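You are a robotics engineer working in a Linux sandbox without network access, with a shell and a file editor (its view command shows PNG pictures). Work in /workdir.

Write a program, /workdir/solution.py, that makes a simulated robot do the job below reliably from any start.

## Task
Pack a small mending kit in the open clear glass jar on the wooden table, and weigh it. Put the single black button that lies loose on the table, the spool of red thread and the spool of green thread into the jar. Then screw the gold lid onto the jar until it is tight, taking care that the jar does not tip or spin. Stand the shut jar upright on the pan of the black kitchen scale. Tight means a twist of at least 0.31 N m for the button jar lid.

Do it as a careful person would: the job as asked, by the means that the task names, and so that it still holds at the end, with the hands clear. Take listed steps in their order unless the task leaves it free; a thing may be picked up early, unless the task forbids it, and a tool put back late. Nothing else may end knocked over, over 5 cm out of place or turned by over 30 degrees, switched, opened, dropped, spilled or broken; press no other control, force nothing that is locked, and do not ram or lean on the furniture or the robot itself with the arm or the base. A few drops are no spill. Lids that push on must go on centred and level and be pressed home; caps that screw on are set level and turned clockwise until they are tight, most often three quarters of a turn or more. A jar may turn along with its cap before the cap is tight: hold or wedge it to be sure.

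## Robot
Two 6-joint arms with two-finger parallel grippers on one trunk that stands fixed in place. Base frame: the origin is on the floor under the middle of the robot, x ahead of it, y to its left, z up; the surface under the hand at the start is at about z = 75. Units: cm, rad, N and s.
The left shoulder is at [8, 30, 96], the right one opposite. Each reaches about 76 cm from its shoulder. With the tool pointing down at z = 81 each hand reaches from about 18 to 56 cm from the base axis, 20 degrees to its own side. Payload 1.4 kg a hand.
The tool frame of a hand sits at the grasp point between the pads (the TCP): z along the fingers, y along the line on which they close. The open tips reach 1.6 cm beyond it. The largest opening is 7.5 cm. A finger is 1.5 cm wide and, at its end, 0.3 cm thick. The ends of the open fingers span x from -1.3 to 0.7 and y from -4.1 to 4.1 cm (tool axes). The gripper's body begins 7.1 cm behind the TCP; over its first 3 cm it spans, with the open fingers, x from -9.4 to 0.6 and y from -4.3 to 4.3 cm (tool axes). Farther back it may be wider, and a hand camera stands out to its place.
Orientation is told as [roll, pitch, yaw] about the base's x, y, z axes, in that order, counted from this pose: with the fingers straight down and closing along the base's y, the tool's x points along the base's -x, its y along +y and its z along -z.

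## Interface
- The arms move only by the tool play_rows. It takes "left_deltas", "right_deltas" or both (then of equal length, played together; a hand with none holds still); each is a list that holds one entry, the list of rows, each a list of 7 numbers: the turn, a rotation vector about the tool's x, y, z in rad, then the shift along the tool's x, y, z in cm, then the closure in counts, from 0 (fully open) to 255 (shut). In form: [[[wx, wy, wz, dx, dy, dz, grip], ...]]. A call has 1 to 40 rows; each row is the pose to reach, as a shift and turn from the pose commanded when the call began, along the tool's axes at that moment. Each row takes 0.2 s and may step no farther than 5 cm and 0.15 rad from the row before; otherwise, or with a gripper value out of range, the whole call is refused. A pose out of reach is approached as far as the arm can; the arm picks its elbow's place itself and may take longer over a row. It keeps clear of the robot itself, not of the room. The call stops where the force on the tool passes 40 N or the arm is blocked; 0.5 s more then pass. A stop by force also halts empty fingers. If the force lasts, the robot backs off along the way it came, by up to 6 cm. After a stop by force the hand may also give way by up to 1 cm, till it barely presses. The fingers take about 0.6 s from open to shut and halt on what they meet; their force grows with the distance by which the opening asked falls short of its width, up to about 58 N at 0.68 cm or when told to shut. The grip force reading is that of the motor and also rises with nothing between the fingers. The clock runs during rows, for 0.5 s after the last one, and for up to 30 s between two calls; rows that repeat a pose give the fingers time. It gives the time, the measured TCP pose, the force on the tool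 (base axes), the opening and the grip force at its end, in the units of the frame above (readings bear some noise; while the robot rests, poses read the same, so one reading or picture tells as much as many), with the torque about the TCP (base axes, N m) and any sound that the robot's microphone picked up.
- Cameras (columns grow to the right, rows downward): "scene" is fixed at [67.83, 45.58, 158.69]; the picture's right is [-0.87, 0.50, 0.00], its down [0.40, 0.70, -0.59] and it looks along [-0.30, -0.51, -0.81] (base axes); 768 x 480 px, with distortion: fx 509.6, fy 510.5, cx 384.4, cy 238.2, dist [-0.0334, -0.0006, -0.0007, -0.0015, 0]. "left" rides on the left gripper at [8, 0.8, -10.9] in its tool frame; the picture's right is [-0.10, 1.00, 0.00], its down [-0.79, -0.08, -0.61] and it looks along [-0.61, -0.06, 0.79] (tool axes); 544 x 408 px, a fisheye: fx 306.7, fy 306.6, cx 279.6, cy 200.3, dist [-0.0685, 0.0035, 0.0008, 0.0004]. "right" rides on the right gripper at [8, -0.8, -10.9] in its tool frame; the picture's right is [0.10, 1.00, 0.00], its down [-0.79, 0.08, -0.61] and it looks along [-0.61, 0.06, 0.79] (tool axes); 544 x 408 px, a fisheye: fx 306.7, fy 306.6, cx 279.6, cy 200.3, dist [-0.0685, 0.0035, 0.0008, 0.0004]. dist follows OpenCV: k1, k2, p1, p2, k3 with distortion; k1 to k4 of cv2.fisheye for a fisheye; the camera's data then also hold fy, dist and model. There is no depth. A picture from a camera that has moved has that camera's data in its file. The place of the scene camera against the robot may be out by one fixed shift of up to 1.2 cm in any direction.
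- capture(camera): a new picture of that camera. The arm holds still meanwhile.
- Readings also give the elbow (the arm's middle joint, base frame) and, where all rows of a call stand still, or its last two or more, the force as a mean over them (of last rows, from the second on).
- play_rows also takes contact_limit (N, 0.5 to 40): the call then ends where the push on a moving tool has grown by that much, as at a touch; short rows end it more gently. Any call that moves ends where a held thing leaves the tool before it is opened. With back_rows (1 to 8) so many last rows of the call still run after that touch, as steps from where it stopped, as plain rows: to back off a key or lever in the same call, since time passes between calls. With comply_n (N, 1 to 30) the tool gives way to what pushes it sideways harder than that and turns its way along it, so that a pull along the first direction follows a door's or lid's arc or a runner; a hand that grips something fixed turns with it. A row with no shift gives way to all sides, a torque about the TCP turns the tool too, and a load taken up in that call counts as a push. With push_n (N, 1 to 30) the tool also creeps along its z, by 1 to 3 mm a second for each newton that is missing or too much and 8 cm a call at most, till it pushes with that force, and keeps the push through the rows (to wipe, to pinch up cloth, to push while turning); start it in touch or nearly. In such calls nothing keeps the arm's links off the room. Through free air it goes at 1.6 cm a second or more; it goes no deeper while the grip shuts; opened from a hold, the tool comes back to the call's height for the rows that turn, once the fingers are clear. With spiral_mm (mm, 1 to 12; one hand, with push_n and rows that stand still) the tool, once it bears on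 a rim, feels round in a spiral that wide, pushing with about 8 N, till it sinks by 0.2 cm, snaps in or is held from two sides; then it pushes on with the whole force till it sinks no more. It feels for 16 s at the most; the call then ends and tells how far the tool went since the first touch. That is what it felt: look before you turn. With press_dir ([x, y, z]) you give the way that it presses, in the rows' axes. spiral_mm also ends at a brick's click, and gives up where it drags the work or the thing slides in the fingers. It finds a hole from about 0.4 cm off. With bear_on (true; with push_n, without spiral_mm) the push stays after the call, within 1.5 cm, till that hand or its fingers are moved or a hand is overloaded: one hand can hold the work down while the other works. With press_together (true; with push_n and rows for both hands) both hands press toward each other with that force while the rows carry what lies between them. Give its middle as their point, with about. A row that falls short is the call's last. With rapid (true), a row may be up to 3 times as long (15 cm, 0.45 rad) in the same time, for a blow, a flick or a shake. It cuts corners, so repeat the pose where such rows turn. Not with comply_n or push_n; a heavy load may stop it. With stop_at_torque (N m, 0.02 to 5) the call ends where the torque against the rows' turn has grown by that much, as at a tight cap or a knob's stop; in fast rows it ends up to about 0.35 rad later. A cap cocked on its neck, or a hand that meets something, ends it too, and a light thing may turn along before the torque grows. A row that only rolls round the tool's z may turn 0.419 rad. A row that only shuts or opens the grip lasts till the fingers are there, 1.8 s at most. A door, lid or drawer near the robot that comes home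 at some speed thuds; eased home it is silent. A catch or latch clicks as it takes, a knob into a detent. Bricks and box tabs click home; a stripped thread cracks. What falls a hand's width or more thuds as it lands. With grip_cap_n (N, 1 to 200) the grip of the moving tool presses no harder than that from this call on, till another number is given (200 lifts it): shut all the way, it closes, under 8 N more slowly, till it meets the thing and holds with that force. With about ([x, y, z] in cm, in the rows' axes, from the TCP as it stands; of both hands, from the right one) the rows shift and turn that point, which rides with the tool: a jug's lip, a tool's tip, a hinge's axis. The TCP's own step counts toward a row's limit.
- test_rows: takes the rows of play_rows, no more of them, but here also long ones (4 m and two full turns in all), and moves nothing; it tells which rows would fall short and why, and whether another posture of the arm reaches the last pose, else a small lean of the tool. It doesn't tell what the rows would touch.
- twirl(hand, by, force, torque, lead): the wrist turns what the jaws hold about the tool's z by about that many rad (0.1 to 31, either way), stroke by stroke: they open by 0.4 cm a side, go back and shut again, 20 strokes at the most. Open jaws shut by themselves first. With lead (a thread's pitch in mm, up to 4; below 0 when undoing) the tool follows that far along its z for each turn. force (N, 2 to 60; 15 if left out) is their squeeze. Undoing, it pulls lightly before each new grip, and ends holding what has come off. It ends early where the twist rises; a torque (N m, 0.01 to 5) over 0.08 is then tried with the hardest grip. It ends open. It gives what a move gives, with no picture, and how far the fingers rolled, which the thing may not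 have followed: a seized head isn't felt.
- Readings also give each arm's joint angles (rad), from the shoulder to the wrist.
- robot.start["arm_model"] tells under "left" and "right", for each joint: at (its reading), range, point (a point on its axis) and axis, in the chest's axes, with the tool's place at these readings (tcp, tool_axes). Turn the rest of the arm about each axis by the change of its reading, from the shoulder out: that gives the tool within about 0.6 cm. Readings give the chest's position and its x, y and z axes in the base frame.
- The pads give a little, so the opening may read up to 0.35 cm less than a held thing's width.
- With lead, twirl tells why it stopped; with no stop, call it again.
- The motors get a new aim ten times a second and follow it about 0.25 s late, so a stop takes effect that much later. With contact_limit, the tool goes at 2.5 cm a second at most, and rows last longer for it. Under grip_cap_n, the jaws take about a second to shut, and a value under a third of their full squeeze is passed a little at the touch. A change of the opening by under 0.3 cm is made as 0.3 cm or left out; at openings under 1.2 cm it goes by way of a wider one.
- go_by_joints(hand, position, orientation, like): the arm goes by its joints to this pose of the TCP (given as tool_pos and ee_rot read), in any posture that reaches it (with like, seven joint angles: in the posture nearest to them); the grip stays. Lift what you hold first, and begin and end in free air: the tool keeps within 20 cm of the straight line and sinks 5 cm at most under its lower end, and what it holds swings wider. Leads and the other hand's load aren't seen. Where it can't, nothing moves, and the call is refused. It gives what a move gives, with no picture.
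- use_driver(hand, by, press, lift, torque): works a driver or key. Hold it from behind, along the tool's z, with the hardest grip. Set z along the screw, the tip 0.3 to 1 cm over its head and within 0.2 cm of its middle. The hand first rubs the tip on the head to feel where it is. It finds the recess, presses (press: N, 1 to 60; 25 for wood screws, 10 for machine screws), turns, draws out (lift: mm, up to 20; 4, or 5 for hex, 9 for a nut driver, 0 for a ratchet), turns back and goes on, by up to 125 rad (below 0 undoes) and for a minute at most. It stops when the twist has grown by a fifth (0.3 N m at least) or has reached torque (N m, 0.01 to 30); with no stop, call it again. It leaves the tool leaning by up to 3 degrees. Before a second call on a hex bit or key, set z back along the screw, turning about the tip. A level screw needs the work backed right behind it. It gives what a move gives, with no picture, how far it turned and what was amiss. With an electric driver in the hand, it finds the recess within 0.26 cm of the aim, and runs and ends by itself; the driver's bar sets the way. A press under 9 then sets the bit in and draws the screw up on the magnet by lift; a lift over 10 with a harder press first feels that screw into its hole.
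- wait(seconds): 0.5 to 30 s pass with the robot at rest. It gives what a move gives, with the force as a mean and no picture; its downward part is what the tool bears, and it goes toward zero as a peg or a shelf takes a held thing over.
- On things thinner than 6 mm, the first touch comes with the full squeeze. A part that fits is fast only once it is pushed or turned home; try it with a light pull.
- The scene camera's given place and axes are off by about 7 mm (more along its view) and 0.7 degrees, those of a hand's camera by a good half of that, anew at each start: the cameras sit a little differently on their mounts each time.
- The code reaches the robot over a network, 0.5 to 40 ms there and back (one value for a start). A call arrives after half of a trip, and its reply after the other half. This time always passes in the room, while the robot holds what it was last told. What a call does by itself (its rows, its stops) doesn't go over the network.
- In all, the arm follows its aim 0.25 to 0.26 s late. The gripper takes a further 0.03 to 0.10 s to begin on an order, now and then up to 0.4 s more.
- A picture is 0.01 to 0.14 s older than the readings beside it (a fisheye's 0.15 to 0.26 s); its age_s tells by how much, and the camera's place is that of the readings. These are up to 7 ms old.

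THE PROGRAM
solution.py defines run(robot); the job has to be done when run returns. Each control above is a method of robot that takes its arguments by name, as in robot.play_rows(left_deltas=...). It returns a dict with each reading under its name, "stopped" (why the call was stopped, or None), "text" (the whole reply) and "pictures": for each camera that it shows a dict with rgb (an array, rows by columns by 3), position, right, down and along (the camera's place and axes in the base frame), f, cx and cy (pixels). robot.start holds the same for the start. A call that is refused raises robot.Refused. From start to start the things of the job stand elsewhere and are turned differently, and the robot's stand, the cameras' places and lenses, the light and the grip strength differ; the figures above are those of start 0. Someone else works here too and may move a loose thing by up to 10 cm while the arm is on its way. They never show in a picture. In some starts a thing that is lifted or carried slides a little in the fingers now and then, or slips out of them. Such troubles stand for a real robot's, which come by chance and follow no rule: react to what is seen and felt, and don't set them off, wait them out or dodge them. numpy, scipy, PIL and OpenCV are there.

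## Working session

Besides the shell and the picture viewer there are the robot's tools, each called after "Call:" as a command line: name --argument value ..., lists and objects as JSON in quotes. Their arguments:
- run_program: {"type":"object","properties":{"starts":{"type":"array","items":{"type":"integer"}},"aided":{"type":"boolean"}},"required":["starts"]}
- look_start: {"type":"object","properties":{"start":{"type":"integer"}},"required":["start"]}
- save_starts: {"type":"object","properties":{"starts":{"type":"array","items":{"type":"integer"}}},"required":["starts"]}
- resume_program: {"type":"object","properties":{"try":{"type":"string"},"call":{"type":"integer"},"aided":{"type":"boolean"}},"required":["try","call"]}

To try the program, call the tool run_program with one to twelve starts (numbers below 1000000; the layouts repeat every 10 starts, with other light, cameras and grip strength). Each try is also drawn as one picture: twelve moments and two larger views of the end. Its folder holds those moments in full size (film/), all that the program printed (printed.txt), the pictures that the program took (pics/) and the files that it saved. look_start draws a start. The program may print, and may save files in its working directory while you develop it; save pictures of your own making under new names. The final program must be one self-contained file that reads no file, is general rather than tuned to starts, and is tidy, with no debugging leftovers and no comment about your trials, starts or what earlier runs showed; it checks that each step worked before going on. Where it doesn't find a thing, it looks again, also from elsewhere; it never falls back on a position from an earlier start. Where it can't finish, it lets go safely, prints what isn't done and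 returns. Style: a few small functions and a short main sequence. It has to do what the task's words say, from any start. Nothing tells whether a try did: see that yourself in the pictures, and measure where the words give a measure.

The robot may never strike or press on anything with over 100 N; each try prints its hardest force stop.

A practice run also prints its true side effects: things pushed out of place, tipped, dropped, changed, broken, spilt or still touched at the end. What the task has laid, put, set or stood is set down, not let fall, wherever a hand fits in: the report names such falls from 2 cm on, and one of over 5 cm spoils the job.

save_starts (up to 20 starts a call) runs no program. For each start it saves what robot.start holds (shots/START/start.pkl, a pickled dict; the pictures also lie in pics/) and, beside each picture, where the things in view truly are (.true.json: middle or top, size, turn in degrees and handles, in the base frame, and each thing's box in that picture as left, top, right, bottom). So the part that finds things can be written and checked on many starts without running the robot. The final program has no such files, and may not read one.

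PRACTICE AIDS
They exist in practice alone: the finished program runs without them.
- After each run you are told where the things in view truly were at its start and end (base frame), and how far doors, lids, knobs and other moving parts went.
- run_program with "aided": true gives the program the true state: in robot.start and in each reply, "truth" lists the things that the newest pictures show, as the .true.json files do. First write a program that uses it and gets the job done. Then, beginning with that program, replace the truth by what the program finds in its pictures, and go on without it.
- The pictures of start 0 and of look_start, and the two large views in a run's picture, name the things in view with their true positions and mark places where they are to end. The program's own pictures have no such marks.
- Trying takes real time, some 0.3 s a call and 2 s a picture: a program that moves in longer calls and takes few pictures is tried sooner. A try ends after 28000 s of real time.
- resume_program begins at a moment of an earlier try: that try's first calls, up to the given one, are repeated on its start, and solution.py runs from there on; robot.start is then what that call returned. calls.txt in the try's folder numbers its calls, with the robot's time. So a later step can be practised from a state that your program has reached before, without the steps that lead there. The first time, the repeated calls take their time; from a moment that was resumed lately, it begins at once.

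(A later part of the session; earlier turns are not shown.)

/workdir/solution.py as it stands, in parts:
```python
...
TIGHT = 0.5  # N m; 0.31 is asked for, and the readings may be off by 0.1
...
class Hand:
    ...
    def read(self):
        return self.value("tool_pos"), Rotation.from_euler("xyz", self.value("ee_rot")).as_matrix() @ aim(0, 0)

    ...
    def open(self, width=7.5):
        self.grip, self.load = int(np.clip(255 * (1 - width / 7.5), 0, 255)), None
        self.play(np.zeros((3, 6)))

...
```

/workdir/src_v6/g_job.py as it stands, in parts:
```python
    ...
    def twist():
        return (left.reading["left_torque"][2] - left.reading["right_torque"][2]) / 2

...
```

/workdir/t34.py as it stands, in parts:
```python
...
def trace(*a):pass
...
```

View /workdir/v/a.png

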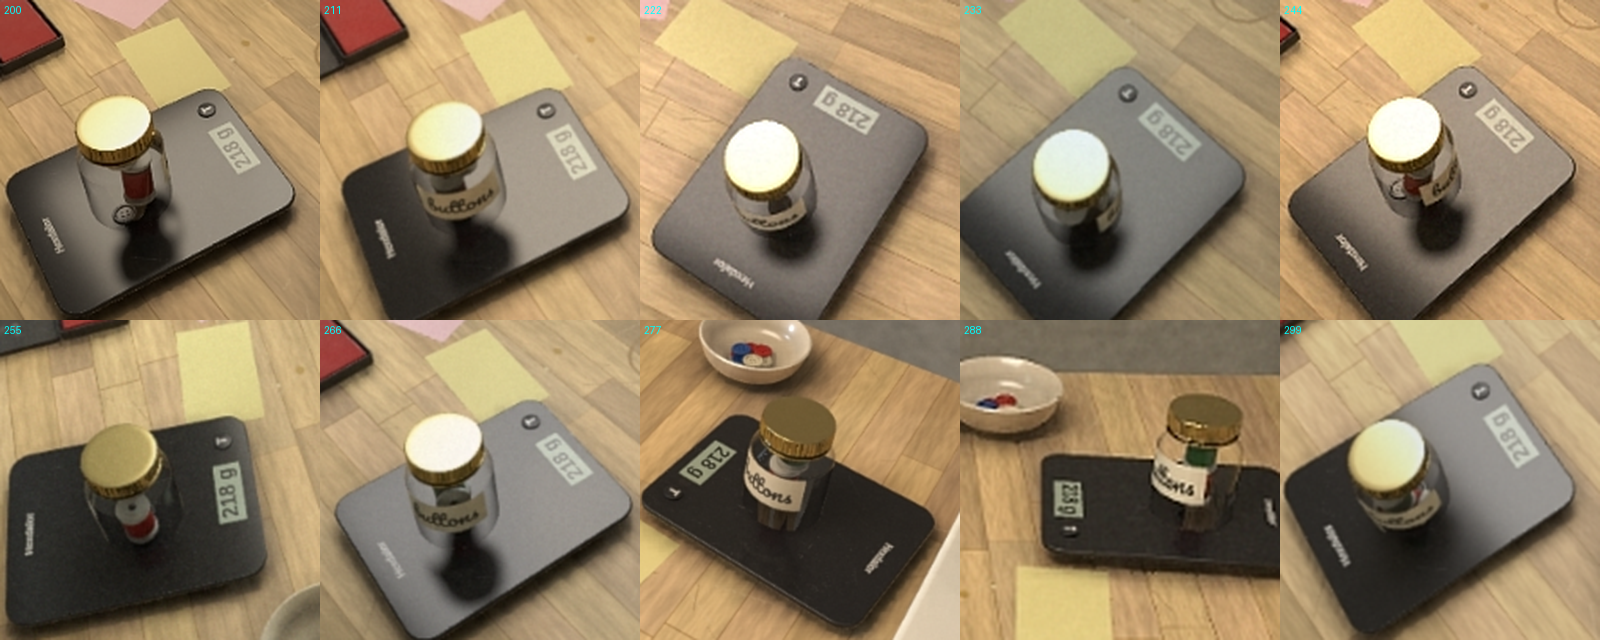

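View /workdir/v/b.png

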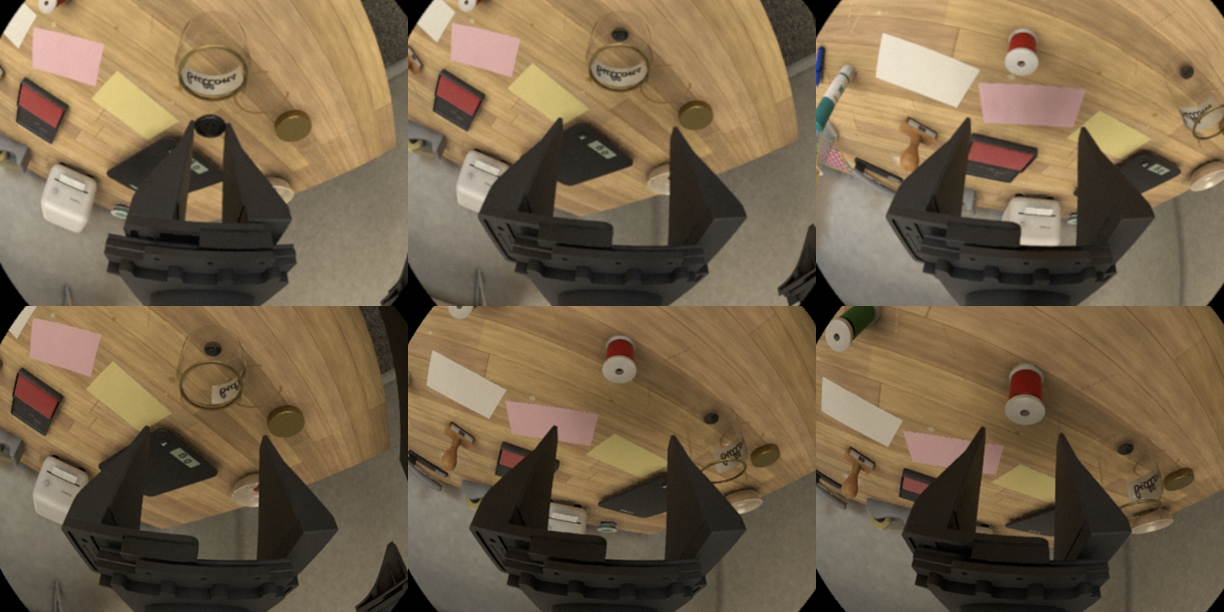

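```bash
cd /workdir && cat mk.sh && ls src && cat src/g_job.py
```

```text
#!/bin/bash
# mk.sh [dev script]: builds solution.py
if [ -n "$1" ]; then cat src/*.py devhead.py $1 > solution.py; else cat src/*.py | grep -v '# dev$' > solution.py; fi
python3 -m py_compile solution.py && wc -l solution.py
a_head.py
b_view.py
c_find.py
d_shape.py
e_hand.py
f_desk.py
g_job.py
# ---------------------------------------------------------------- picking up

def grasp_of(desk, thing):
    """How a thing is taken: opening, force, tilts (the best first), rise and depth.

    The point that lies by the rise over the thing's place goes that deep along the tool's z.
    """
    if thing is desk.lid:
        return 7.5, 45, [45], 0.05, 0.4
    if thing is desk.jar:
        return 7.5, CARRY_FORCE, [30, 20, 40], 0.8, 0.9
    if thing is desk.shut_jar:
        return 7.5, CARRY_FORCE, [70], -0.45, 0.0
    if thing.score is fallen_score:
        return 7.5, 6, [30, 38], 0.0, 0.0
    if thing is desk.button:
        return 4.2, 25, [15, 25, 5, 35, -5, -15, 45], 0.15, 1.3
    if thing.heading is None:
        return 4.8, 25, [20, 10, 30, 0, -10, 40], 1.15, 1.3
    return 4.8, 25, [0, 10, -10, 20, -20, 30, 40], 0.0, 0.9


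def behind_trunk(hand, pose):
    """How far the hand's camera is behind the trunk's front, which then hides part of the table."""
    return max(0, TRUNK_FRONT - (pose[0] + pose[1] @ hand.mount)[0])


def plan_pick(desk, hand, thing):
    """The poses from which to look at a thing and in which to grasp it."""
    opening, _, tilts, rise, depth = grasp_of(desk, thing)
    options = []
    for swing in range(-110, 111, 10):
        heading = hand.bearing(thing.place) + swing
        if thing.heading is not None and abs((heading - thing.heading + 90) % 180 - 90) > 5:
            continue
        for tilt in tilts:
            grasp = backed((thing.place + rise * UP, aim(heading, tilt)), depth)
            if thing is desk.button:  # leaning fingers reach the table with their rear corners only
                grasp = grasp[0] + max(0, tilt - 15) / 45 * flat(heading), grasp[1]
            for slant in {min(tilt, 20), min(tilt, 45)}:
                view = thing.place + max(8, 13 - thing.height) * UP, aim(heading, slant)
                view = view[0] + behind_trunk(hand, view) * flat(0), view[1]
                cost = abs(swing) / 70 + abs(tilt - tilts[0]) / 30 + max(0, slant - 20) / 20
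                cost += sum(ramp(np.trace(axes.T @ grasp[1]), 2.8, 3) for axes in thing.missed)
                options.append((cost, [view, raised(grasp, 3), grasp]))
    return desk.choose(hand, options, opening, thing)


def can_pick(desk, hand, thing):
    with suppress(Failed):
        plan_pick(desk, hand, thing)
        return True
    return False


def sight_lid(hand, grasp, place):
    """Corrects a hand that leans too far to see the table, by its view of the lid, from short of the grasp."""
    hand.settle(raised(backed(grasp, 2), 1.5), 0.4)
    score, seen = pinpoint(rim_score, hand.look(), place, 1.4)
    trace("sight", score, place - seen)  # dev
    expect(score > 0.38, "the lid is not where it was")
    hand.learn(place - seen)


def pick(desk, hand, thing):
    """Comes over a thing, finds it again and lifts it."""
    opening, force, *_ = grasp_of(desk, thing)
    hand.travel(plan_pick(desk, hand, thing)[0])
    hand.open()
    view = hand.look(desk.scenes)
    desk.track([view], thing)
    desk.confirm(thing, view)
    if thing.score is lid_score:
        thing.place = np.append(pinpoint(rim_score, view, thing.place, 0.4)[1][:2], thing.place[2])
    grasp, before = plan_pick(desk, hand, thing)[-1], thing.place
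    thing.missed.append(grasp[1])
    if thing.score is lid_score:
        hand.settle(raised(grasp, 5), 1)
        sight_lid(hand, grasp, thing.place)
    else:
        hand.open(opening)
        hand.settle(raised(grasp, 3), 0.3)
        if not behind_trunk(hand, grasp):
            seen = thing.find([hand.look(desk.scenes)], 1)
            expect(seen or thing not in (desk.red, desk.green), f"{thing.name} is not where it was")
            grasp = grasp[0] + (thing.place - before), grasp[1]
    if thing is desk.button:
        hand.settle(raised(grasp, 0.7), speed=6)
        hand.touch_down(grasp[0][2])
    else:
        hand.settle(grasp, speed=6)
    hand.shut(thing, force)
    hand.move(raised(hand.pose(), 2), 6)


# ---------------------------------------------------------------- filling the jar

def jar_spots(desk):
    """The places at which both hands can work well on the jar."""
    return desk.jar.place * UP + block((35, 46), (-11, 5), (0, 0))


def shift_jar(desk, goal, lift):
    hand = desk.right
    hand.settle(overhead(hand.pose(), goal[0][2] - TABLE + lift), 0.5, 5)
    hand.settle(raised(goal, lift), 0.5, 8)
    hand.settle(raised(goal, 0.7), speed=4)
    hand.touch_down(goal[0][2])
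    desk.jar.place = hand.load_place()
    hand.open()


def make_room(desk, thing):
    """Takes the jar by its neck and stands it farther from the other things."""
    hand, jar, spots = desk.right, desk.jar, jar_spots(desk)
    gaps = [np.linalg.norm((spots - other.place)[:, :2], axis=1) for other in desk.loose if other is not jar]
    spot = spots[np.min(gaps, 0).argmax()]
    expect(np.linalg.norm(spot - jar.place) > 3, f"there is no room to get at {thing.name}")
    if not hand.holds():
        pick(desk, hand, jar)
    shift_jar(desk, hand.bringing(spot, hand.taken_at[1]), 5)


def plan_release(desk, hand):
    """The poses from which to look at the jar and in which the held thing is in its mouth, the fingers just clear."""
    jar, options, held, tilt = desk.jar, [], hand.held, lean(hand.taken_at[1])[1]
    if hand.load.heading is not None:  # a lying spool goes in end first
        held, tilt = held - flat(lean(hand.taken_at[1])[0]) @ hand.taken_at[1], tilt + 60
    for swing in range(-60, 61, 20):
        heading = hand.bearing(jar.place) + swing
        for other in tilt + np.arange(-20, 41, 10):
            axes = aim(heading, other)
            height = TABLE + JAR_HEIGHT + 0.4 - (gripper_parts(3)[0] @ axes[2]).min()
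            release = np.append((jar.place - axes @ held)[:2], height), axes
            view = overhead((jar.place - 2 * flat(heading), aim(heading, np.clip(other, 10, 22))))
            options.append((abs(swing) / 70 + abs(other - tilt) / 15, [view, release]))
    return desk.choose(hand, options, 4, jar)


def release_in_jar(desk, hand):
    thing = hand.load
    hand.travel(plan_release(desk, hand)[0])
    desk.confirm(desk.jar, hand.look(desk.scenes))
    release, before = plan_release(desk, hand)[1], desk.jar.place
    hand.settle(raised(release, 4), 0.3)
    if thing.heading is None:
        score, place = pinpoint(ring_score, hand.look(desk.scenes), before, 0.5)
        trace("mouth", score, place - before)  # dev
        expect(score > desk.jar.least, "the jar is not where it was")
        release = release[0] + (place - before) * [1, 1, 0], release[1]
    hand.settle(release, speed=5)
    hand.open(thing.width + 1)
    hand.move(raised(release, 4), 10)


def look_into_jar(desk):
    hand, jar = desk.right, desk.jar
    heading = hand.bearing(jar.place)
    hand.travel(overhead((jar.place - 2 * flat(heading), aim(heading, 18)), TRAVEL_HEIGHT + 2))
    hand.open()
    view = hand.look(desk.scenes)
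    desk.confirm(jar, view)
    return view


def shows_in_jar(desk, view, thing):
    ring = desk.jar.place
    if thing is desk.button:
        return rate(button_score, view, grid(ring + (0.7 - RING_HEIGHT) * UP, 2.4, 0.15), None).max() > 0.2
    greenness = view.colours(ring + block((-2.5, 2.5), (-2.5, 2.5), (-7.5, 0))[None])[..., 2]
    trace("greenness", np.percentile(np.nan_to_num(greenness), [1, 3, 50, 97, 99]))  # dev
    return mean(greenness < -0.11 if thing is desk.red else greenness > 0.18)[0] > 0.007


def put_in(desk, thing):
    hand = desk.right
    if not thing.taken:
        if hand.load is desk.jar or not can_pick(desk, hand, thing):
            make_room(desk, thing)
        pick(desk, hand, thing)
    carried = hand.holds()
    if carried:
        release_in_jar(desk, hand)
    if not shows_in_jar(desk, look_into_jar(desk), thing):
        trace("inside", thing.name, 0)  # dev
        if desk.search(thing):
            thing.taken = np.linalg.norm((thing.place - desk.jar.place)[:2]) < JAR_RADIUS
            expect(thing.taken, f"{thing.name} lies beside the jar")
        elif not any(shows_in_jar(desk, view, thing) for view in desk.views):
            expect(carried, f"{thing.name} slipped and is not to be seen")
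            print(f"I put {thing.name} into the jar and don't see it on the table, but can't make it out inside.")
    desk.loose.remove(thing)


# ---------------------------------------------------------------- shutting the jar

def side_grip(hand, ring, short=0.7, rise=0.0):
    """The pose that holds the jar from the side, low and with the camera on top, so that the lid stays free."""
    heading = hand.bearing(ring) + 70
    return ring - short * flat(heading) + (rise - 3) * UP, aim(heading + 180, -53)


def facing(desk):
    """The heading in which the left hand faces the right one across the jar."""
    return desk.right.bearing(desk.jar.place) - 110


def sight_ring(desk, scenes=None):
    score, place = pinpoint(ring_score, desk.right.look(scenes), desk.jar.place)
    trace("ring", score, place)  # dev
    expect(score > desk.jar.least, "the jar is not where it was")
    desk.jar.place = place
    desk.right.note(place)


def hold_jar(desk):
    """Takes hold of the jar, and moves it if both hands can't work well where it stands."""
    hand, jar = desk.right, desk.jar
    hand.open()
    hand.travel(side_grip(hand, jar.place, 5, TRAVEL_HEIGHT - 5))
    desk.confirm(jar, hand.look(desk.scenes))
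    hand.settle(side_grip(hand, jar.place, 7, 1), 0.5)
    for short, within in ((5, 0.3), (3, 0.2), (0.7, 0.2)):
        sight_ring(desk, desk.scenes)
        hand.settle(side_grip(hand, jar.place, short), within, 5)
    hand.shut(jar)
    spots = jar_spots(desk)
    by_lid = (np.linalg.norm((spots - desk.lid.place)[:, :2], axis=1) < 11) & (desk.left.load is None)
    spot = spots[(np.linalg.norm(spots - jar.place, axis=1) + 100 * by_lid).argmin()]
    if np.linalg.norm(spot - jar.place) > 2.5:
        shift_jar(desk, side_grip(hand, spot), 2.2)
        hand.settle(side_grip(hand, jar.place))
        hand.shut(jar)


def see_lid(desk, expected, reach, pitches=(0,)):
    """Looks at the lid over the held jar: the middle of its top, and by which of the pitches its far edge is raised."""
    view, hinge = desk.right.look(), flat(facing(desk) - 90)
    fits = [(*pinpoint(rim_score, view, expected, reach, turn(np.radians(pitch) * hinge) @ UP), pitch)
            for pitch in pitches]
    score, place, pitch = max(fits, key=lambda fit: fit[0])
    trace("lid", score, (place - seat_of(desk)) @ aim(facing(desk), 180), pitch, SPY.lid())  # dev
    expect(score > 0.35, "the lid is not to be seen over the jar")
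    return place, pitch


def seat_of(desk):
    return desk.right.load_place() + (SEATED_HEIGHT - RING_HEIGHT) * UP


def lid_is_seated(desk):
    """Tells whether the lid has sunk over the neck; on the rim it lies 0.9 cm higher."""
    desk.shut_jar.place = see_lid(desk, seat_of(desk), 1.0)[0]
    return desk.shut_jar.place[2] < seat_of(desk)[2] + 0.45


def find_fallen_lid(desk):
    """Finds the lid again after it has slipped, and makes sure that it has landed right way up."""
    hand, lid = desk.left, desk.lid
    if hand.load:
        hand.let_go()
    desk.require(lid)
    hand.travel(plan_pick(desk, hand, lid)[0])
    view = hand.look(desk.scenes)
    desk.confirm(lid, view)
    hand.park()
    place = pinpoint(rim_score, view, lid.place, 0.4)[1]
    trace("hollow", hollow_score(view, place[None])[0], SPY.true("button jar lid"))  # dev
    expect(hollow_score(view, place[None])[0] < 0.5, "the lid fell onto its back")
    lid.taken = False


def take_jar_and_lid(desk):
    """Gets the jar into the right hand and the lid into the left; the lid first if it lies near the jar."""
    left, right = desk.left, desk.right
    if desk.lid.taken and not left.holds():
        find_fallen_lid(desk)
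    if not left.holds() and desk.lid.place[1] < desk.jar.place[1] + 10:
        if right.load:
            right.let_go()
        right.park()
        pick(desk, left, desk.lid)
    if not right.holds():
        if left.holds():
            left.travel(left.on_side(36, 25, 88, -25, 45))
        hold_jar(desk)
    if not left.holds():
        pick(desk, left, desk.lid)


def set_lid(desk):
    """Hooks the lid's near edge over the neck, so that it centres itself, and lowers it level."""
    take_jar_and_lid(desk)
    left, heading, tilt = desk.left, facing(desk), 45

    def pose(rise, forward, pitch):
        return left.bringing(seat_of(desk) + rise * UP + forward * flat(heading), aim(heading, tilt + pitch))

    left.settle(overhead(left.pose(), 13.5), 1, 6)
    left.settle(pose(3.4, -6, 6), 1, 12)
    sight_ring(desk)
    for rise, reach, pitches in ((2.8, 1.2, range(0, 21, 4)), (2.1, 0.4, range(6, 19))):
        left.settle(pose(rise, -0.9, 12), speed=5)
        place, pitch = see_lid(desk, left.load_place(), reach, pitches)
        left.note(place)
        tilt = lean(left.pose()[1])[1] - pitch
    way = [pose(*step) for step in ((0.65, -0.9, 12), (0.45, 0.1, 10), (0.3, 0.45, 7), (-0.1, 0.3, 1), (-0.4, 0.2, -1))]
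    for start, goal in zip([left.pose()] + way, way):
        left.move(goal, 2, start)
    expect(lid_is_seated(desk), "the lid does not go onto the neck")
    left.open()
    desk.loose.remove(desk.lid)


def screw(desk):
    """Turns the lid clockwise, stroke by stroke, till the twist between the two hands is enough."""
    left, lid = desk.left, desk.shut_jar

    def grip(swing):
        return lid.place - (0.45 + (28 - swing) / 150) * UP, aim(facing(desk) + swing, 70)

    def twist():
        return (left.reading["left_torque"][2] - left.reading["right_torque"][2]) / 2

    def stroke():
        left.settle(grip(28), speed=8)
        idle, swing = twist(), 28
        left.shut(lid)
        while swing > -26:
            step = 8 if twist() - idle < 0.25 else 4
            left.move(grip(swing - step), 8, grip(swing))
            swing, desk.turned = swing - step, desk.turned + step
            trace("twist", desk.turned, idle, left.reading["left_torque"][2], left.reading["right_torque"][2], left.value("force"))  # dev
            expect(left.holds(), "the fingers slid off the lid")
            if twist() - idle > TIGHT:
                left.play(np.zeros((2, 6)))
                if twist() - idle > TIGHT - 0.05:
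                    return True
        return False

    left.open()
    sight_lid(left, grip(0), lid.place)
    tight = False
    while not tight:
        expect(desk.turned < 800, "the lid does not get tight")
        tight = stroke()
        left.open()
        expect(desk.right.holds() and lid_is_seated(desk), "the lid has come off the neck")
    expect(desk.turned > 120, "the lid jammed on its thread")
    left.settle(grip(28), speed=8)
    left.shut(lid, CARRY_FORCE)


# ---------------------------------------------------------------- weighing

def pan_of(desk):
    """The middle of the scale's pan, as it was last seen."""
    desk.scale.find([desk.picture()], 12)
    return desk.scale.place + PAN_OFFSET * flat(desk.scale.heading)


def stand_on_pan(desk, hand):
    pan = pan_of(desk)
    heading = hand.bearing(pan)
    goal = hand.bringing(pan + SHUT_HEIGHT * UP, aim(heading, 70))
    beyond = np.linalg.norm((hand.solve(goal)[0][0] - hand.shoulder)[:2]) - 70.5
    goal = goal[0] - np.clip(beyond, 0, 3) * flat(heading), goal[1]
    hand.settle(overhead(hand.pose(), goal[0][2] - TABLE + 1), 0.5, 4)
    for share in (1 / 5, 1 / 4, 1 / 3, 1 / 2, 1):
        between = shifted(hand.pose(), share * gap(hand.pose(), goal))
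        hand.move(raised(between, goal[0][2] + 1.3 - between[0][2]), 7)
        trace("carry", hand.pose()[0][2] - goal[0][2], SPY.lid())  # dev
    expect(np.linalg.norm(pan_of(desk) - pan) < 1.5, "the scale keeps moving")
    hand.settle(raised(goal, 1), 0.8, 5)
    hand.touch_down(goal[0][2])


def stand_up(desk):
    """Raises the fallen jar by its lid, which is held so lightly that it swivels between the pads."""
    poses = [(heading, JAR_RADIUS) for heading in np.arange(0.0, 360, 20)]
    jar = Thing("the fallen jar", fallen_score, 0.27, 0.9, poses, 2 * LID_RADIUS, 2 * JAR_RADIUS)
    desk.require(jar)
    jar.poses = [(jar.heading, JAR_RADIUS)]
    hand = desk.left if can_pick(desk, desk.left, jar) else desk.right
    pick(desk, hand, jar)
    edge = jar.place - (SHUT_HEIGHT - LID_HEIGHT / 2) * flat(jar.heading) - JAR_RADIUS * UP
    for angle in np.radians([30, 50, 70, 90]):
        hand.move(hand.bringing(edge + turn(angle * flat(jar.heading - 90)) @ (jar.place - edge), hand.taken_at[1]), 5)
        trace("raise", np.degrees(angle), hand.value("gripper_width"), hand.value("force"), SPY.lid())  # dev
    hand.let_go()
    hand.park()
    desk.require(desk.shut_jar, desk.shut_jar.find([desk.picture()], 8, edge))


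def leave_jar(hand):
    if hand.load:
        hand.let_go()
        hand.move(raised(backed(hand.pose(), 12), 1), 12)
    hand.park()


def weigh(desk):
    hand, jar, desk.loose = desk.left, desk.shut_jar, []
    if desk.right.load:
        desk.right.let_go()
    desk.right.park()
    if not (hand.load is jar and hand.holds()):
        leave_jar(hand)
        if not desk.search(jar):
            stand_up(desk)
        if np.linalg.norm((jar.place - pan_of(desk))[:2]) < 5:
            return
        pick(desk, hand, jar)
    stand_on_pan(desk, hand)
    leave_jar(hand)
    over_pan = grid(pan_of(desk) + SHUT_HEIGHT * UP, 4.5, 0.1)
    expect(rate(lid_score, desk.picture(), over_pan, None).max() > jar.least, "the jar is not on the pan")


def withdraw(desk):
    """Sets down what a hand still carries, where it was taken from, and gets both hands clear."""
    for hand in (desk.left, desk.right):
        with suppress(Failed, desk.robot.Refused):
            if hand.holds() and hand.miss(hand.taken_at) > 2:
                hand.travel(raised(hand.taken_at, 1))
                hand.touch_down(hand.taken_at[0][2])
        with suppress(Failed, desk.robot.Refused):
            if hand.load:
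                hand.let_go()
            hand.park()


def attempt(robot, step):
    """Tries a step till it works; gives the reason if it never does."""
    for _ in range(TRIES):
        try:
            step()
            return None
        except (Failed, robot.Refused) as error:
            reason = str(error)
            trace("FAILED", reason)  # dev
    return reason


def run(robot):
    desk = Desk(robot)
    steps = [("find the things", desk.survey),
             *((f"put {thing.name} into the jar", partial(put_in, desk, thing))
               for thing in (desk.button, desk.red, desk.green)),
             ("set the lid on the jar", partial(set_lid, desk)),
             ("screw it tight", partial(screw, desk)),
             ("stand the jar on the scale", partial(weigh, desk))]
    for index, (_, step) in enumerate(steps):
        trace("STEP", steps[index][0])  # dev
        reason = attempt(robot, step)
        if reason:
            print(f"Stopped: {reason}. Not done: {'; '.join(name for name, _ in steps[index:])}.")
            break
    withdraw(desk)
```

```bash
cd /workdir && python3 - <<'EOF'
p='src/g_job.py'
s=open(p).read()
a='''                if twist() - idle > TIGHT - 0.05:
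                    return True
'''
b='''                if twist() - idle > TIGHT - 0.05:
                    print(f"The lid takes a twist of {twist() - idle:.2f} N m after {desk.turned} degrees.")
                    return True
'''
assert s.count(a)==1
s=s.replace(a,b)
a='''            trace("FAILED", reason)  # dev
'''
b='''            print(f"Setback: {reason}.")
'''
assert s.count(a)==1
s=s.replace(a,b)
open(p,'w').write(s)
EOF
./mk.sh && grep -n "trace\|SPY\|# dev\|open(" solution.py | grep -v "\.open(\|def open" ; awk 'length>120' solution.py; python3 -m pyflakes solution.py 2>&1 | head; cat ends.py; cp -r src src_v7; ls
```

```text
1181 solution.py
776:                cost += sum(ramp(np.trace(axes.T @ grasp[1]), 2.8, 3) for axes in thing.missed)
python3.13: No module named pyflakes
# ends.py RUN: per start, the jar after the button went in, and the jar on the scale at the end
import sys,glob,json,numpy as np
from PIL import Image, ImageDraw
sys.path.insert(0,'.')
import importlib.util
spec=importlib.util.spec_from_file_location('s','solution.py'); S=importlib.util.module_from_spec(spec); spec.loader.exec_module(S)
PAN={0:(69.8,4.8),1:(69.8,14.8),2:(64.8,4.8),3:(64.8,14.8),4:(69.8,9.8),5:(74.8,4.8),6:(69.8,14.8),7:(74.8,4.8),8:(64.8,14.8),9:(69.8,9.8)}
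D=sorted(glob.glob('runs/'+sys.argv[1]+'_*')); n=(len(D)+1)//2; W=Image.new('RGB',(320*n,320*2))
for k,d in enumerate(D):
    s=int(d.split('start')[-1]); f=sorted(glob.glob(d+'/pics/*_scene.png'))[-1]; c=json.load(open(f[:-3]+'json'))
    c=c.get('camera',c) if isinstance(c.get('camera'),dict) else c
    p=np.array([PAN[s%10][0]-3.5,PAN[s%10][1],79.5]); A=np.column_stack([c[x] for x in('right','down','along')])
    q=(p-c['position'])@A; u,v=q[:2]/q[2]*c['f']+[c['cx'],c['cy']]; r=14*c['f']/q[2]
    im=Image.open(f).convert('RGB').crop((int(u-r),int(v-r),int(u+r),int(v+r))).resize((320,320),Image.LANCZOS)
    ImageDraw.Draw(im).text((4,4),str(s),fill=(0,255,255)); W.paste(im,(320*(k%n),320*(k//n)))
W.save('v/a.png')
__pycache__
caps.py
collect.py
data.py
dev.py
devhead.py
ed.py
ends.py
ev.py
ev2.py
ev3.py
fallen.pkl
geo.py
kin.py
lag.py
lg.py
lg2.py
lying.pkl
mk.sh
mont.py
o1.txt
off.py
old
pics
reg.pkl
rp.py
runs
shots
sol_v2.py
solution.py
src
src_v1
src_v3
src_v4
src_v5
src_v6
src_v7
start0
t12.py
t13.py
t14.py
t20.py
t21.py
t22.py
t23.py
t24.py
t25.py
t26.py
t27.py
t28.py
t29.py
t30.py
t31.py
t32.py
t33.py
t34.py
t35.py
t36.py
tr.py
v
vis.py
x0.py
x1.py
x2.py
x3.py
x4.py
x5.py
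x6.py
```

```bash
cd /workdir && sed -n 1,470p solution.py
```

```text
"""Packs the button and the two spools into the jar, screws the lid on and stands the jar on the scale.

The arms' readings are off by centimetres and degrees, so every picture from a hand is matched to
the grain of the table as the scene camera sees it. That tells where the hand truly is, and things
are then found in the pictures by their known shapes. Lengths are in cm and angles in degrees.
"""
from contextlib import suppress
from functools import partial

import cv2
import numpy as np
from scipy.optimize import minimize
from scipy.spatial.transform import Rotation

TABLE = 75.0
UP = np.array([0.0, 0.0, 1.0])
RING_RADIUS, RING_HEIGHT = 2.845, 8.2  # the gold collar under the jar's neck
JAR_RADIUS, JAR_HEIGHT = 3.6, 9.8
LID_RADIUS, LID_HEIGHT = 3.05, 1.5
SEATED_HEIGHT, SHUT_HEIGHT = 10.45, 10.15  # of the lid's top: at the start of the thread, and tight
SPOOL_RADIUS, SPOOL_HEIGHT, SPOOL_WAIST = 1.4, 4.3, 1.7
SCALE_HEIGHT, PAN_OFFSET = 1.8, 1.8  # the pan's middle lies that far beyond the scale's
TRUNK_FRONT, TRUNK_TOP = 16.3, 85.0
TRAVEL_HEIGHT = 16.0  # over the table; a held thing then clears the jar
CARRY_FORCE = 30  # N, of the grip on the shut jar
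TRIES = 10
TIGHT = 0.5  # N m; 0.31 is asked for, and the readings may be off by 0.1


class Failed(Exception):
    """A step went wrong. Every step can be begun again from where it broke off."""


def expect(condition, complaint):
    if not condition:
        raise Failed(complaint)


def flat(heading):
    """The level unit vector, or vectors, of a heading."""
    angle = np.radians(heading)
    return np.stack([np.cos(angle), np.sin(angle), 0 * angle], -1)


def circle(count):
    return flat(np.arange(count) * 360 / count)


def unit(vectors):
    return vectors / np.linalg.norm(vectors, axis=-1, keepdims=True)


def turn(vector):
    return Rotation.from_rotvec(vector).as_matrix()


def grid(centre, reach, step):
    """Points on a level square about the centre."""
    ticks = np.arange(-reach, reach + 1e-6, step)
    return centre + np.stack(np.meshgrid(ticks, ticks, [0.0], indexing="ij"), -1)[:, :, 0]


def blur(image, sigma):
    return cv2.GaussianBlur(image, (0, 0), sigma)


def ramp(value, zero, one):
    return np.clip((value - zero) / (one - zero), 0, 1)


# ---------------------------------------------------------------- pictures

class View:
    """A picture and its camera. Colours are brightness, warmth and greenness, counted from the wood's."""

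    def __init__(self, picture, position=None, axes=None):
        self.picture = picture
        self.position = np.array(picture["position"], float) if position is None else position
        self.axes = camera_axes(picture) if axes is None else axes
        red, green, blue = blur(np.log(picture["rgb"].astype(np.float32) + 4), 0.6).transpose(2, 0, 1)
        self.image = np.dstack([(red + green + blue) / 3, red - blue, green - (red + blue) / 2])
        table = self.colours(grid(np.array([40.0, 0.0, TABLE]), 24, 0.5)).reshape(-1, 3)
        table = table[(table[:, 0] > 3.4) & (table[:, 1] > 0.25)]
        self.image -= np.median(table, 0) if len(table) > 50 else np.array([4.9, 0.65, 0.07], np.float32)
        wood = (abs(blur(self.image, 0.8)) < [0.6, 0.22, 0.07]).all(-1).astype(np.float32)
        self.wood = np.dstack([self.image[..., 0], cv2.erode(wood, np.ones((5, 5)), borderValue=0)])

    def hide(self, parts):
        """Blanks what lies behind these convex parts, each given by points on it."""
        hidden = np.zeros(self.image.shape[:2], np.uint8)
        for points in parts:
            pixels = project(self.picture, (points - self.position) @ self.axes)
            cv2.fillConvexPoly(hidden, cv2.convexHull(pixels.astype(np.int32)), 1)
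        self.image[cv2.dilate(hidden, np.ones((5, 5))) > 0] = np.nan

    def colours(self, points, image=None):
        """What the picture shows at these points; NaN outside it."""
        pixels = project(self.picture, (points - self.position) @ self.axes).astype(np.float32)
        pixels = pixels.reshape(len(points), -1, 2)
        found = cv2.remap(self.image if image is None else image, pixels, None, cv2.INTER_LINEAR,
                          borderValue=(np.nan,) * 3)
        return found.reshape(points.shape[:-1] + (-1,))

    def grain(self, points):
        """The wood's fine pattern on a grid of table points, and where bare wood is seen."""
        seen = np.nan_to_num(self.colours(points, self.wood))
        bare = (seen[..., 1] > 0.99).astype(np.float32)

        def smooth(values, sigma):
            return blur(values * bare, sigma) / (blur(bare, sigma) + 1e-6)

        band = smooth(seen[..., 0], 1) - smooth(seen[..., 0], 4)
        return bare * band / np.sqrt(smooth(band ** 2, 8) + 0.005 ** 2), bare

    def register(self, scenes):
        """Moves this camera till its grain lies on that of the scene camera's pictures; tells whether that worked."""
        middle = self.position + self.axes[:, 2] * 20 * np.sqrt(1 + self.axes[2, 2])
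        middle[2] = TABLE
        points = grid(middle, 24, 0.3)
        fit = cv2.matchTemplate(np.pad(joint_grain(scenes, points)[0], 28), self.grain(points)[0], cv2.TM_CCORR)
        self.position = self.position + 0.3 * np.append(np.array(np.unravel_index(fit.argmax(), fit.shape)) - 28, 0)
        for step in (0.5, 0.28, 0.16):
            points = grid(middle, 24, step)
            wanted, known = joint_grain(scenes, points)
            for _ in range(10):
                seen, bare = self.grain(points)
                both = cv2.erode(bare * known, np.ones((3, 3)))
                use = both > 0
                if use.sum() * step ** 2 < 100:
                    return False
                weight = 1 / (0.15 + blur((seen - wanted) ** 2 * both, 3) / (blur(both, 3) + 1e-6))[use] ** 2
                rays = points[use] - self.position
                slope = np.stack(np.gradient((seen + wanted) / 2, step), -1)[use]
                slope = np.column_stack([slope, -(slope * rays[:, :2]).sum(1) / rays[:, 2]])
                jacobian = np.hstack([slope, np.cross(rays, slope)])
                normal = (jacobian.T * weight) @ jacobian + np.diag([10] * 3 + [4000] * 3)
                change = 1.5 * np.linalg.solve(normal, jacobian.T @ (weight * (seen - wanted)[use]))
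                self.position, self.axes = self.position + change[:3], turn(change[3:]) @ self.axes
        return np.corrcoef(seen[use], wanted[use])[0, 1] > 0.55


def joint_grain(views, points):
    """The grain from several pictures, in each of which the arms hide another part of it."""
    grain, count = np.sum([view.grain(points) for view in views], 0)
    return grain / np.maximum(count, 1), np.minimum(count, 1)


def camera_axes(picture):
    return Rotation.from_matrix(np.column_stack([picture[key] for key in ("right", "down", "along")])).as_matrix()


def project(picture, points):
    """The pixels of points that are given in the camera's own axes."""
    k, across = picture["dist"], points[..., :2]
    if picture["model"] == "fisheye":
        radius = np.linalg.norm(across, axis=-1, keepdims=True) + 1e-9
        angle = np.arctan2(radius, points[..., 2:])
        across = across / radius * angle * np.polyval([k[3], k[2], k[1], k[0], 1], angle ** 2)
    else:
        across = across / np.maximum(points[..., 2:], 1e-3)
        square = np.minimum((across ** 2).sum(-1, keepdims=True), 2)
        skew = np.array([k[3], k[2]])
        across = across * (np.polyval([k[4], k[1], k[0], 1], square) + 2 * (across @ skew)[..., None]) + square * skew
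    return across * [picture["f"], picture["fy"]] + [picture["cx"], picture["cy"]]


def camera_mount(pictures, mount, axes):
    """Where a hand's camera truly sits in the tool frame, from the open fingertips in its pictures."""
    tips = np.array([[0.58, -3.88, 1.1], [0.58, 3.88, 1.1]])
    light = np.max([picture["rgb"].mean(-1) for picture in pictures], 0)
    seen = []
    for column, row in np.round(project(pictures[0], (tips - mount) @ axes)).astype(int):
        patch = cv2.resize(light[row - 25:row + 45, column - 30:column + 30], None, fx=5, fy=5,
                           interpolation=cv2.INTER_CUBIC)
        dark = (patch < np.percentile(patch, [5, 60]).mean()).astype(np.uint8)
        _, labels, stats, _ = cv2.connectedComponentsWithStats(dark)
        rows, columns = np.nonzero(labels == 1 + stats[1:, cv2.CC_STAT_AREA].argmax())
        end = rows < rows.min() + 25
        seen.append([column - 30.4 + columns[end].mean() / 5, row - 25.4 + rows[end].mean() / 5])
    fit = minimize(lambda place: ((project(pictures[0], (tips - place) @ axes) - seen) ** 2).sum(), mount)
    return fit.x if fit.fun < 16 and np.linalg.norm(fit.x - mount) < 2.2 else mount


# ---------------------------------------------------------------- finding things
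# A score tells for each of many places, from 0 to 1, how much the thing seems to be there.

def contrast(colours):
    return np.linalg.norm(colours * [1, 1, 4], axis=-1)


def mean(values):
    """The mean over a thing's sample points; those outside the picture count as nothing."""
    return np.nan_to_num(values).reshape(len(values), -1).mean(1)


def around(view, places, radius, count=24):
    return view.colours(places[:, None] + radius * circle(count))


def on_cylinder(view, places, axes, lengths, radius, angles):
    """The colours on a cylinder about each place, at lengths along its axis and angles round from the camera's side."""
    side = unit(np.cross(axes, view.position - places))
    frame = np.stack([np.broadcast_to(axes, side.shape), side, np.cross(side, axes)], 1)
    points = [(length, radius * np.sin(a), radius * np.cos(a)) for length in lengths for a in np.radians(angles)]
    return view.colours(places[:, None] + np.array(points) @ frame)


def closed(values):
    """The mean over the weaker half of an outline, so that an open one counts little."""
    return np.sort(np.nan_to_num(values), axis=1)[:, :values.shape[1] // 2].mean(1)


def neutral(colours):
    """How surely a colour is white, grey or black."""
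    return ramp(abs(colours[..., 1] + 0.3), 0.38, 0.22) * ramp(abs(colours[..., 2] + 0.05), 0.16, 0.08)


def white(colours):
    return neutral(colours) * ramp(colours[..., 0], -0.7, -0.3)


def gold(colours):
    """How surely a colour is gold, or its glare."""
    hue = ramp(colours[..., 2], 0.0, 0.05) * ramp(colours[..., 1], -0.3, -0.1)
    return np.maximum(hue, ramp(colours[..., 0], 0.15, 0.3))


def red_thread(colours):
    return ramp(colours[..., 2], -0.15, -0.3) * ramp(colours[..., 1], 0.3, 0.6)


def green_thread(colours):
    return ramp(colours[..., 2], 0.18, 0.32) * ramp(colours[..., 1], -0.7, -0.5)


def button_score(view, places, _heading):
    core, inside, outside = (around(view, places, radius, 16) for radius in (0.4, 0.8, 1.4))
    step = outside - inside
    edge = np.tanh(step[..., 0] + step[..., 1]).clip(0) * ramp(outside[..., 0], -1.0, -0.6)
    return closed(edge) * mean(neutral(core) * ramp(core[..., 0], 0.1, -0.2))


def pixel_size(view, places):
    return np.linalg.norm(view.position - places.mean(0)) / view.picture["f"]


def ring_score(view, places, _heading):
    width = max(0.3, 2.5 * pixel_size(view, places))
    inner, ring, outer = (around(view, places, RING_RADIUS + shift, 48) for shift in (-width, 0, width))
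    ridge = contrast(ring - (inner + outer) / 2) - contrast(inner - outer) / 2
    return mean(np.tanh(ridge / 0.35).clip(-0.2) * ramp(np.maximum(inner, outer)[..., 0], -1.1, -0.7))


def lid_score(view, places, _heading):
    width = max(0.3, 1.8 * pixel_size(view, places))
    core, inside, outside = (around(view, places, LID_RADIUS - 0.05 + shift, 48)
                             for shift in (-width - 0.6, -width, width))
    edge = np.tanh((contrast(inside - outside) - contrast(inside - core)) / 0.4).clip(0)
    return mean(gold(core)) * (closed(edge) + mean(edge)) / 2


def rim_score(view, places, axis):
    """Sharper than lid_score, for a lid seen from near by: the edges of its top and of its side."""
    sight = places.mean(0) - view.position
    level = sight - (sight @ axis) * axis
    ways = unit(np.cross(axis, circle(64)))
    away = ways @ unit(level) + LID_RADIUS / np.linalg.norm(level)
    arcs = np.vstack([ways[(away < 0) | (sight @ axis < -2)] * (LID_RADIUS - 0.03),
                      ways[away < 0] * LID_RADIUS - LID_HEIGHT * axis])
    ends = ways[(away < 0) != np.roll(away < 0, 1)] * LID_RADIUS
    sides = np.vstack([ends - depth * axis for depth in np.linspace(0.2, LID_HEIGHT - 0.2, 7)])
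    along = np.vstack([np.cross(axis, arcs), np.broadcast_to(axis, sides.shape)])
    pixel = unit(np.cross(along, sight)) * pixel_size(view, places)
    one, other = (view.colours(places[:, None] + np.vstack([arcs, sides]) + side * pixel) for side in (-1, 1))
    return mean(np.tanh(contrast(one - other) / 0.5))


def hollow_score(view, places):
    """How much a lid seems to lie on its back: the far edge of its floor then shows inside it."""
    floor, wall = (on_cylinder(view, places, UP, [length], radius, np.arange(120, 241, 10))
                   for length, radius in ((-1.35, 2.4), (-0.8, 2.8)))
    return mean(np.tanh(contrast(floor - wall) / 0.5))


def spool_score(thread, view, places, heading):
    """The spool is upright if the heading is None, and else lies along it."""
    axis = UP if heading is None else flat(heading)
    at = partial(on_cylinder, view, places, np.outer(np.sign((view.position - places) @ axis + 1e-9), axis))
    alone = 1 - mean(thread(np.hstack([at((-1.2, 0, 1.2), 1.65, (-90, 90)), at([-2.5], 1.4, [0])])))
    if heading is None:
        face, past = (at([2.13], radius, np.arange(0, 360, 22.5)) for radius in (1.05, 1.65))
        edge = mean(np.tanh(contrast(face - past) / 0.5) * white(face))
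        return alone * np.sqrt(mean(thread(at((-1.5, -0.7, 0.1), 1.2, (-40, 0, 40))))) * (0.15 + 0.85 * edge)
    band = mean(thread(at(np.linspace(-1.4, 1.2, 5), 1.2, (-50, 0, 50))))
    rims, beyond = at((-2.0, 2.0), 1.4, (-45, 0, 45)), at([-2.9], 1.4, (-30, 0, 30))
    ends = mean(1 - thread(rims)) * (0.6 + 0.4 * mean(white(rims))) * (1 - 0.6 * mean(white(beyond)))
    return alone * band ** 3 * ends


def fallen_score(view, places, heading):
    """The shut jar lies on its side with the lid toward the heading; the place is the lid's middle."""
    axis, arc, band = flat(heading), np.arange(-75, 76, 15), np.linspace(-0.5, 0.5, 5)
    at = partial(on_cylinder, view, places, axis)
    knurls = at(band[::2], LID_RADIUS, arc)
    inside, outside = (np.hstack([at([0.75 + shift], LID_RADIUS, arc), at(band, LID_RADIUS + shift, (-90, 90))])
                       for shift in (-0.25, 0.25))
    lid = mean(gold(knurls) * ramp(knurls[..., 0], 0.1, -0.3)) * mean(np.tanh(contrast(inside - outside) / 0.5))
    spools = on_cylinder(view, places - 1.7 * UP, axis, np.arange(-8.5, -1.5, 0.5), 0.9, (-90, 0, 90))
    red, green = (ramp(mean(thread(spools)), 0, 0.4) ** 0.3 for thread in (red_thread, green_thread))
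    return np.sqrt(lid) * (1 + red) * (1 + green) / 4


def scale_score(view, places, heading):
    """The place is the middle of the scale's top; the heading leads from its display to its pan."""
    def at(points):
        return view.colours(places[:, None] + np.array(points) @ flat(np.array([heading, heading + 90])))

    def outline(length, width):
        return at([(a * length, b) for a in (-1, 1) for b in (-6, -4, 4, 6)]
                  + [(a, b * width) for a in (-8, -4, 0, 4, 8) for b in (-1, 1)])

    inside, outside = outline(10.4, 7.9), outline(11.8, 9.3)
    before, display, behind = (at([(a, b) for b in (-2.4, -1.8, 1.8, 2.4)])[..., 0] for a in (-10.4, -8.6, -6.2))
    edge = mean(neutral(inside) * np.tanh((outside - inside)[..., 1] / 0.4).clip(0))
    return edge * (0.6 + 0.4 * mean(ramp(display - np.maximum(before, behind), 0.05, 0.25)))


def rate(score, view, places, pose):
    places = places.reshape(-1, 3)
    return np.concatenate([score(view, part, pose) for part in np.array_split(places, 1 + len(places) // 4000)])


def pinpoint(score, view, place, reach=0.5, axis=UP):
    """The best score near a place at any height, and where it is: a round thing's size tells its distance."""
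    sight = unit(place - view.position)
    side = unit(np.cross(sight, view.axes[:, 1]))
    for step, count in ((0.08, int(reach / 0.08)), (0.03, 3), (0.01, 3)):
        ticks = np.arange(-count, count + 1) * step
        shifts = np.stack(np.meshgrid(ticks, ticks, 3 * ticks[abs(ticks) < 0.2 + reach / 3]), -1).reshape(-1, 3)
        places = place + shifts @ [side, np.cross(sight, side), sight]
        scores = rate(score, view, places, axis)
        place = places[scores.argmax()]
    return scores.max(), place


class Thing:
    """Something to look for, on a grid of that step; it is seen where its score reaches the least.

    Its poses are pairs of a heading and the height of its place over the table.
    """

    def __init__(self, name, score, least, step, poses, width, height, waist=None):
        self.name, self.score, self.least, self.step, self.poses = name, score, least, step, poses
        self.width, self.height, self.waist = width, height, waist or width
        self.place = self.heading = None
        self.taken = False  # whether it has been gripped since it was found
        self.missed = []  # the tool axes of failed grasps

    def best(self, view, centre, reach):
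        """The best score near the centre, with its place and heading."""
        found = []
        for heading, height in self.poses:
            places = grid(np.append(centre[:2], TABLE + height), reach, self.step).reshape(-1, 3)
            scores = rate(self.score, view, places, heading)
            found += [(scores[index], places[index], heading) for index in scores.argsort()[-4:]]
        found = sorted(found, key=lambda entry: -entry[0])[:6]
        return max((self.refine(view, place, heading) for _, place, heading in found), key=lambda entry: entry[0])

    def refine(self, view, place, heading):
        for step in self.step * np.array([1 / 3, 1 / 9, 1 / 27]):
            places = grid(place, 3 * step, step).reshape(-1, 3)
            headings = [None] if heading is None else heading + np.array([0, -1, 1]) * 15 * step / self.step
            scores = np.array([self.score(view, places, other) for other in headings])
            row, column = np.unravel_index(scores.argmax(), scores.shape)
            place, heading = places[column], headings[row]
        return scores.max(), place, heading

    def find(self, views, reach, centre=None):
        """Looks for the thing where it last was, or about the centre; notes its place and tells whether it was seen."""
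        centre = self.place if centre is None else centre
        score, place, heading = max((self.best(view, centre, reach) for view in views), key=lambda entry: entry[0])
        if score >= self.least:
            self.place, self.heading = place, heading
        return score >= self.least


def spool(colour, thread):
    poses = [(None, SPOOL_HEIGHT / 2)] + [(heading, SPOOL_RADIUS) for heading in np.arange(0.0, 180, 30)]
    return Thing(f"the spool of {colour} thread", partial(spool_score, thread), 0.45, 0.5, poses,
                 2 * SPOOL_RADIUS, SPOOL_HEIGHT, SPOOL_WAIST)


# ---------------------------------------------------------------- the hands

def block(xs, ys, zs):
    """Points that fill a box."""
    ticks = [np.linspace(low, high, 2 + int(high - low)) for low, high in (xs, ys, zs)]
    return np.stack(np.meshgrid(*ticks), -1).reshape(-1, 3)


def gripper_parts(width):
    """Points on the two fingers, on their rail and on the camera, in the tool frame."""
    finger = []
    for z in np.linspace(1.6, -6, 12):
        back = np.interp(z, [-5.1, -4.3, -2.9, -0.8, 1.6], [-9.4, -7, -5, -3, -0.8])
        finger.append(block((back, 0.7), (width / 2, width / 2 + min(2.4, 0.8 - 0.32 * z)), (z, z)))
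    finger = np.vstack(finger)
    rail, camera = block((-9.4, 0.3), (-4.6, 4.6), (-10, -6)), block((7, 9.8), (-2, 2), (-12.8, -10))
    return finger, finger * [1, -1, 1], rail, camera


def aim(heading, tilt):
    """Tool axes that close level and lean the fingers from straight down toward the heading.

    The camera is then under the hand; with the heading turned round and a tilt below 0 it is on top.
    """
    return Rotation.from_euler("ZY", [heading, 180 - tilt], degrees=True).as_matrix()


def lean(axes):
    """The heading and the tilt of tool axes that close level."""
    heading = np.arctan2(-axes[0, 1], axes[1, 1])
    return np.degrees([heading, np.arctan2(axes[:2, 2] @ [np.cos(heading), np.sin(heading)], -axes[2, 2])])


def gap(pose, goal):
    """The shift and the turn (rad) that lead from one pose, a place and its axes, to another."""
    return np.append(goal[0] - pose[0], Rotation.from_matrix(goal[1] @ pose[1].T).as_rotvec())


def shifted(pose, change):
    return pose[0] + change[:3], turn(change[3:]) @ pose[1]


def raised(pose, rise):
    return pose[0] + rise * UP, pose[1]


def backed(pose, distance):
    return pose[0] - distance * pose[1][:, 2], pose[1]


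def overhead(pose, height=TRAVEL_HEIGHT):
    """The pose, raised to that height over the table if it is lower."""
    return raised(pose, max(0, TABLE + height - pose[0][2]))


class Hand:
    """An arm that learns from its pictures how far its readings are off."""

    def __init__(self, robot, side, reading):
        self.robot, self.side, self.reading = robot, side, reading
        self.model = {key: np.array(value) for key, value in robot.start["arm_model"][side].items()}
        self.chest = np.array(robot.start["chest position"])
        self.shoulder = self.chest + self.model["point"][0]
        picture, (position, axes) = robot.start["pictures"][side], self.read()
        self.mount, self.camera = (picture["position"] - position) @ axes, axes.T @ camera_axes(picture)
        self.offsets, self.doubt = np.zeros(13), np.diag([0.05] * 7 + [2.5, 2.5, 1.0] + [0.015] * 3) ** 2
        self.seen_at, self.grip = self.value("joint angles"), 0
        self.load = self.held = self.taken_at = None  # a thing, its place in the tool frame, the pose of the grasp

    def value(self, name):
        return np.array(self.reading[f"{self.side}_{name}"])

    def read(self):
        return self.value("tool_pos"), Rotation.from_euler("xyz", self.value("ee_rot")).as_matrix() @ aim(0, 0)

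    def pose(self):
        return shifted(self.read(), self.chain(self.value("joint angles"))[1] @ self.offsets)
```

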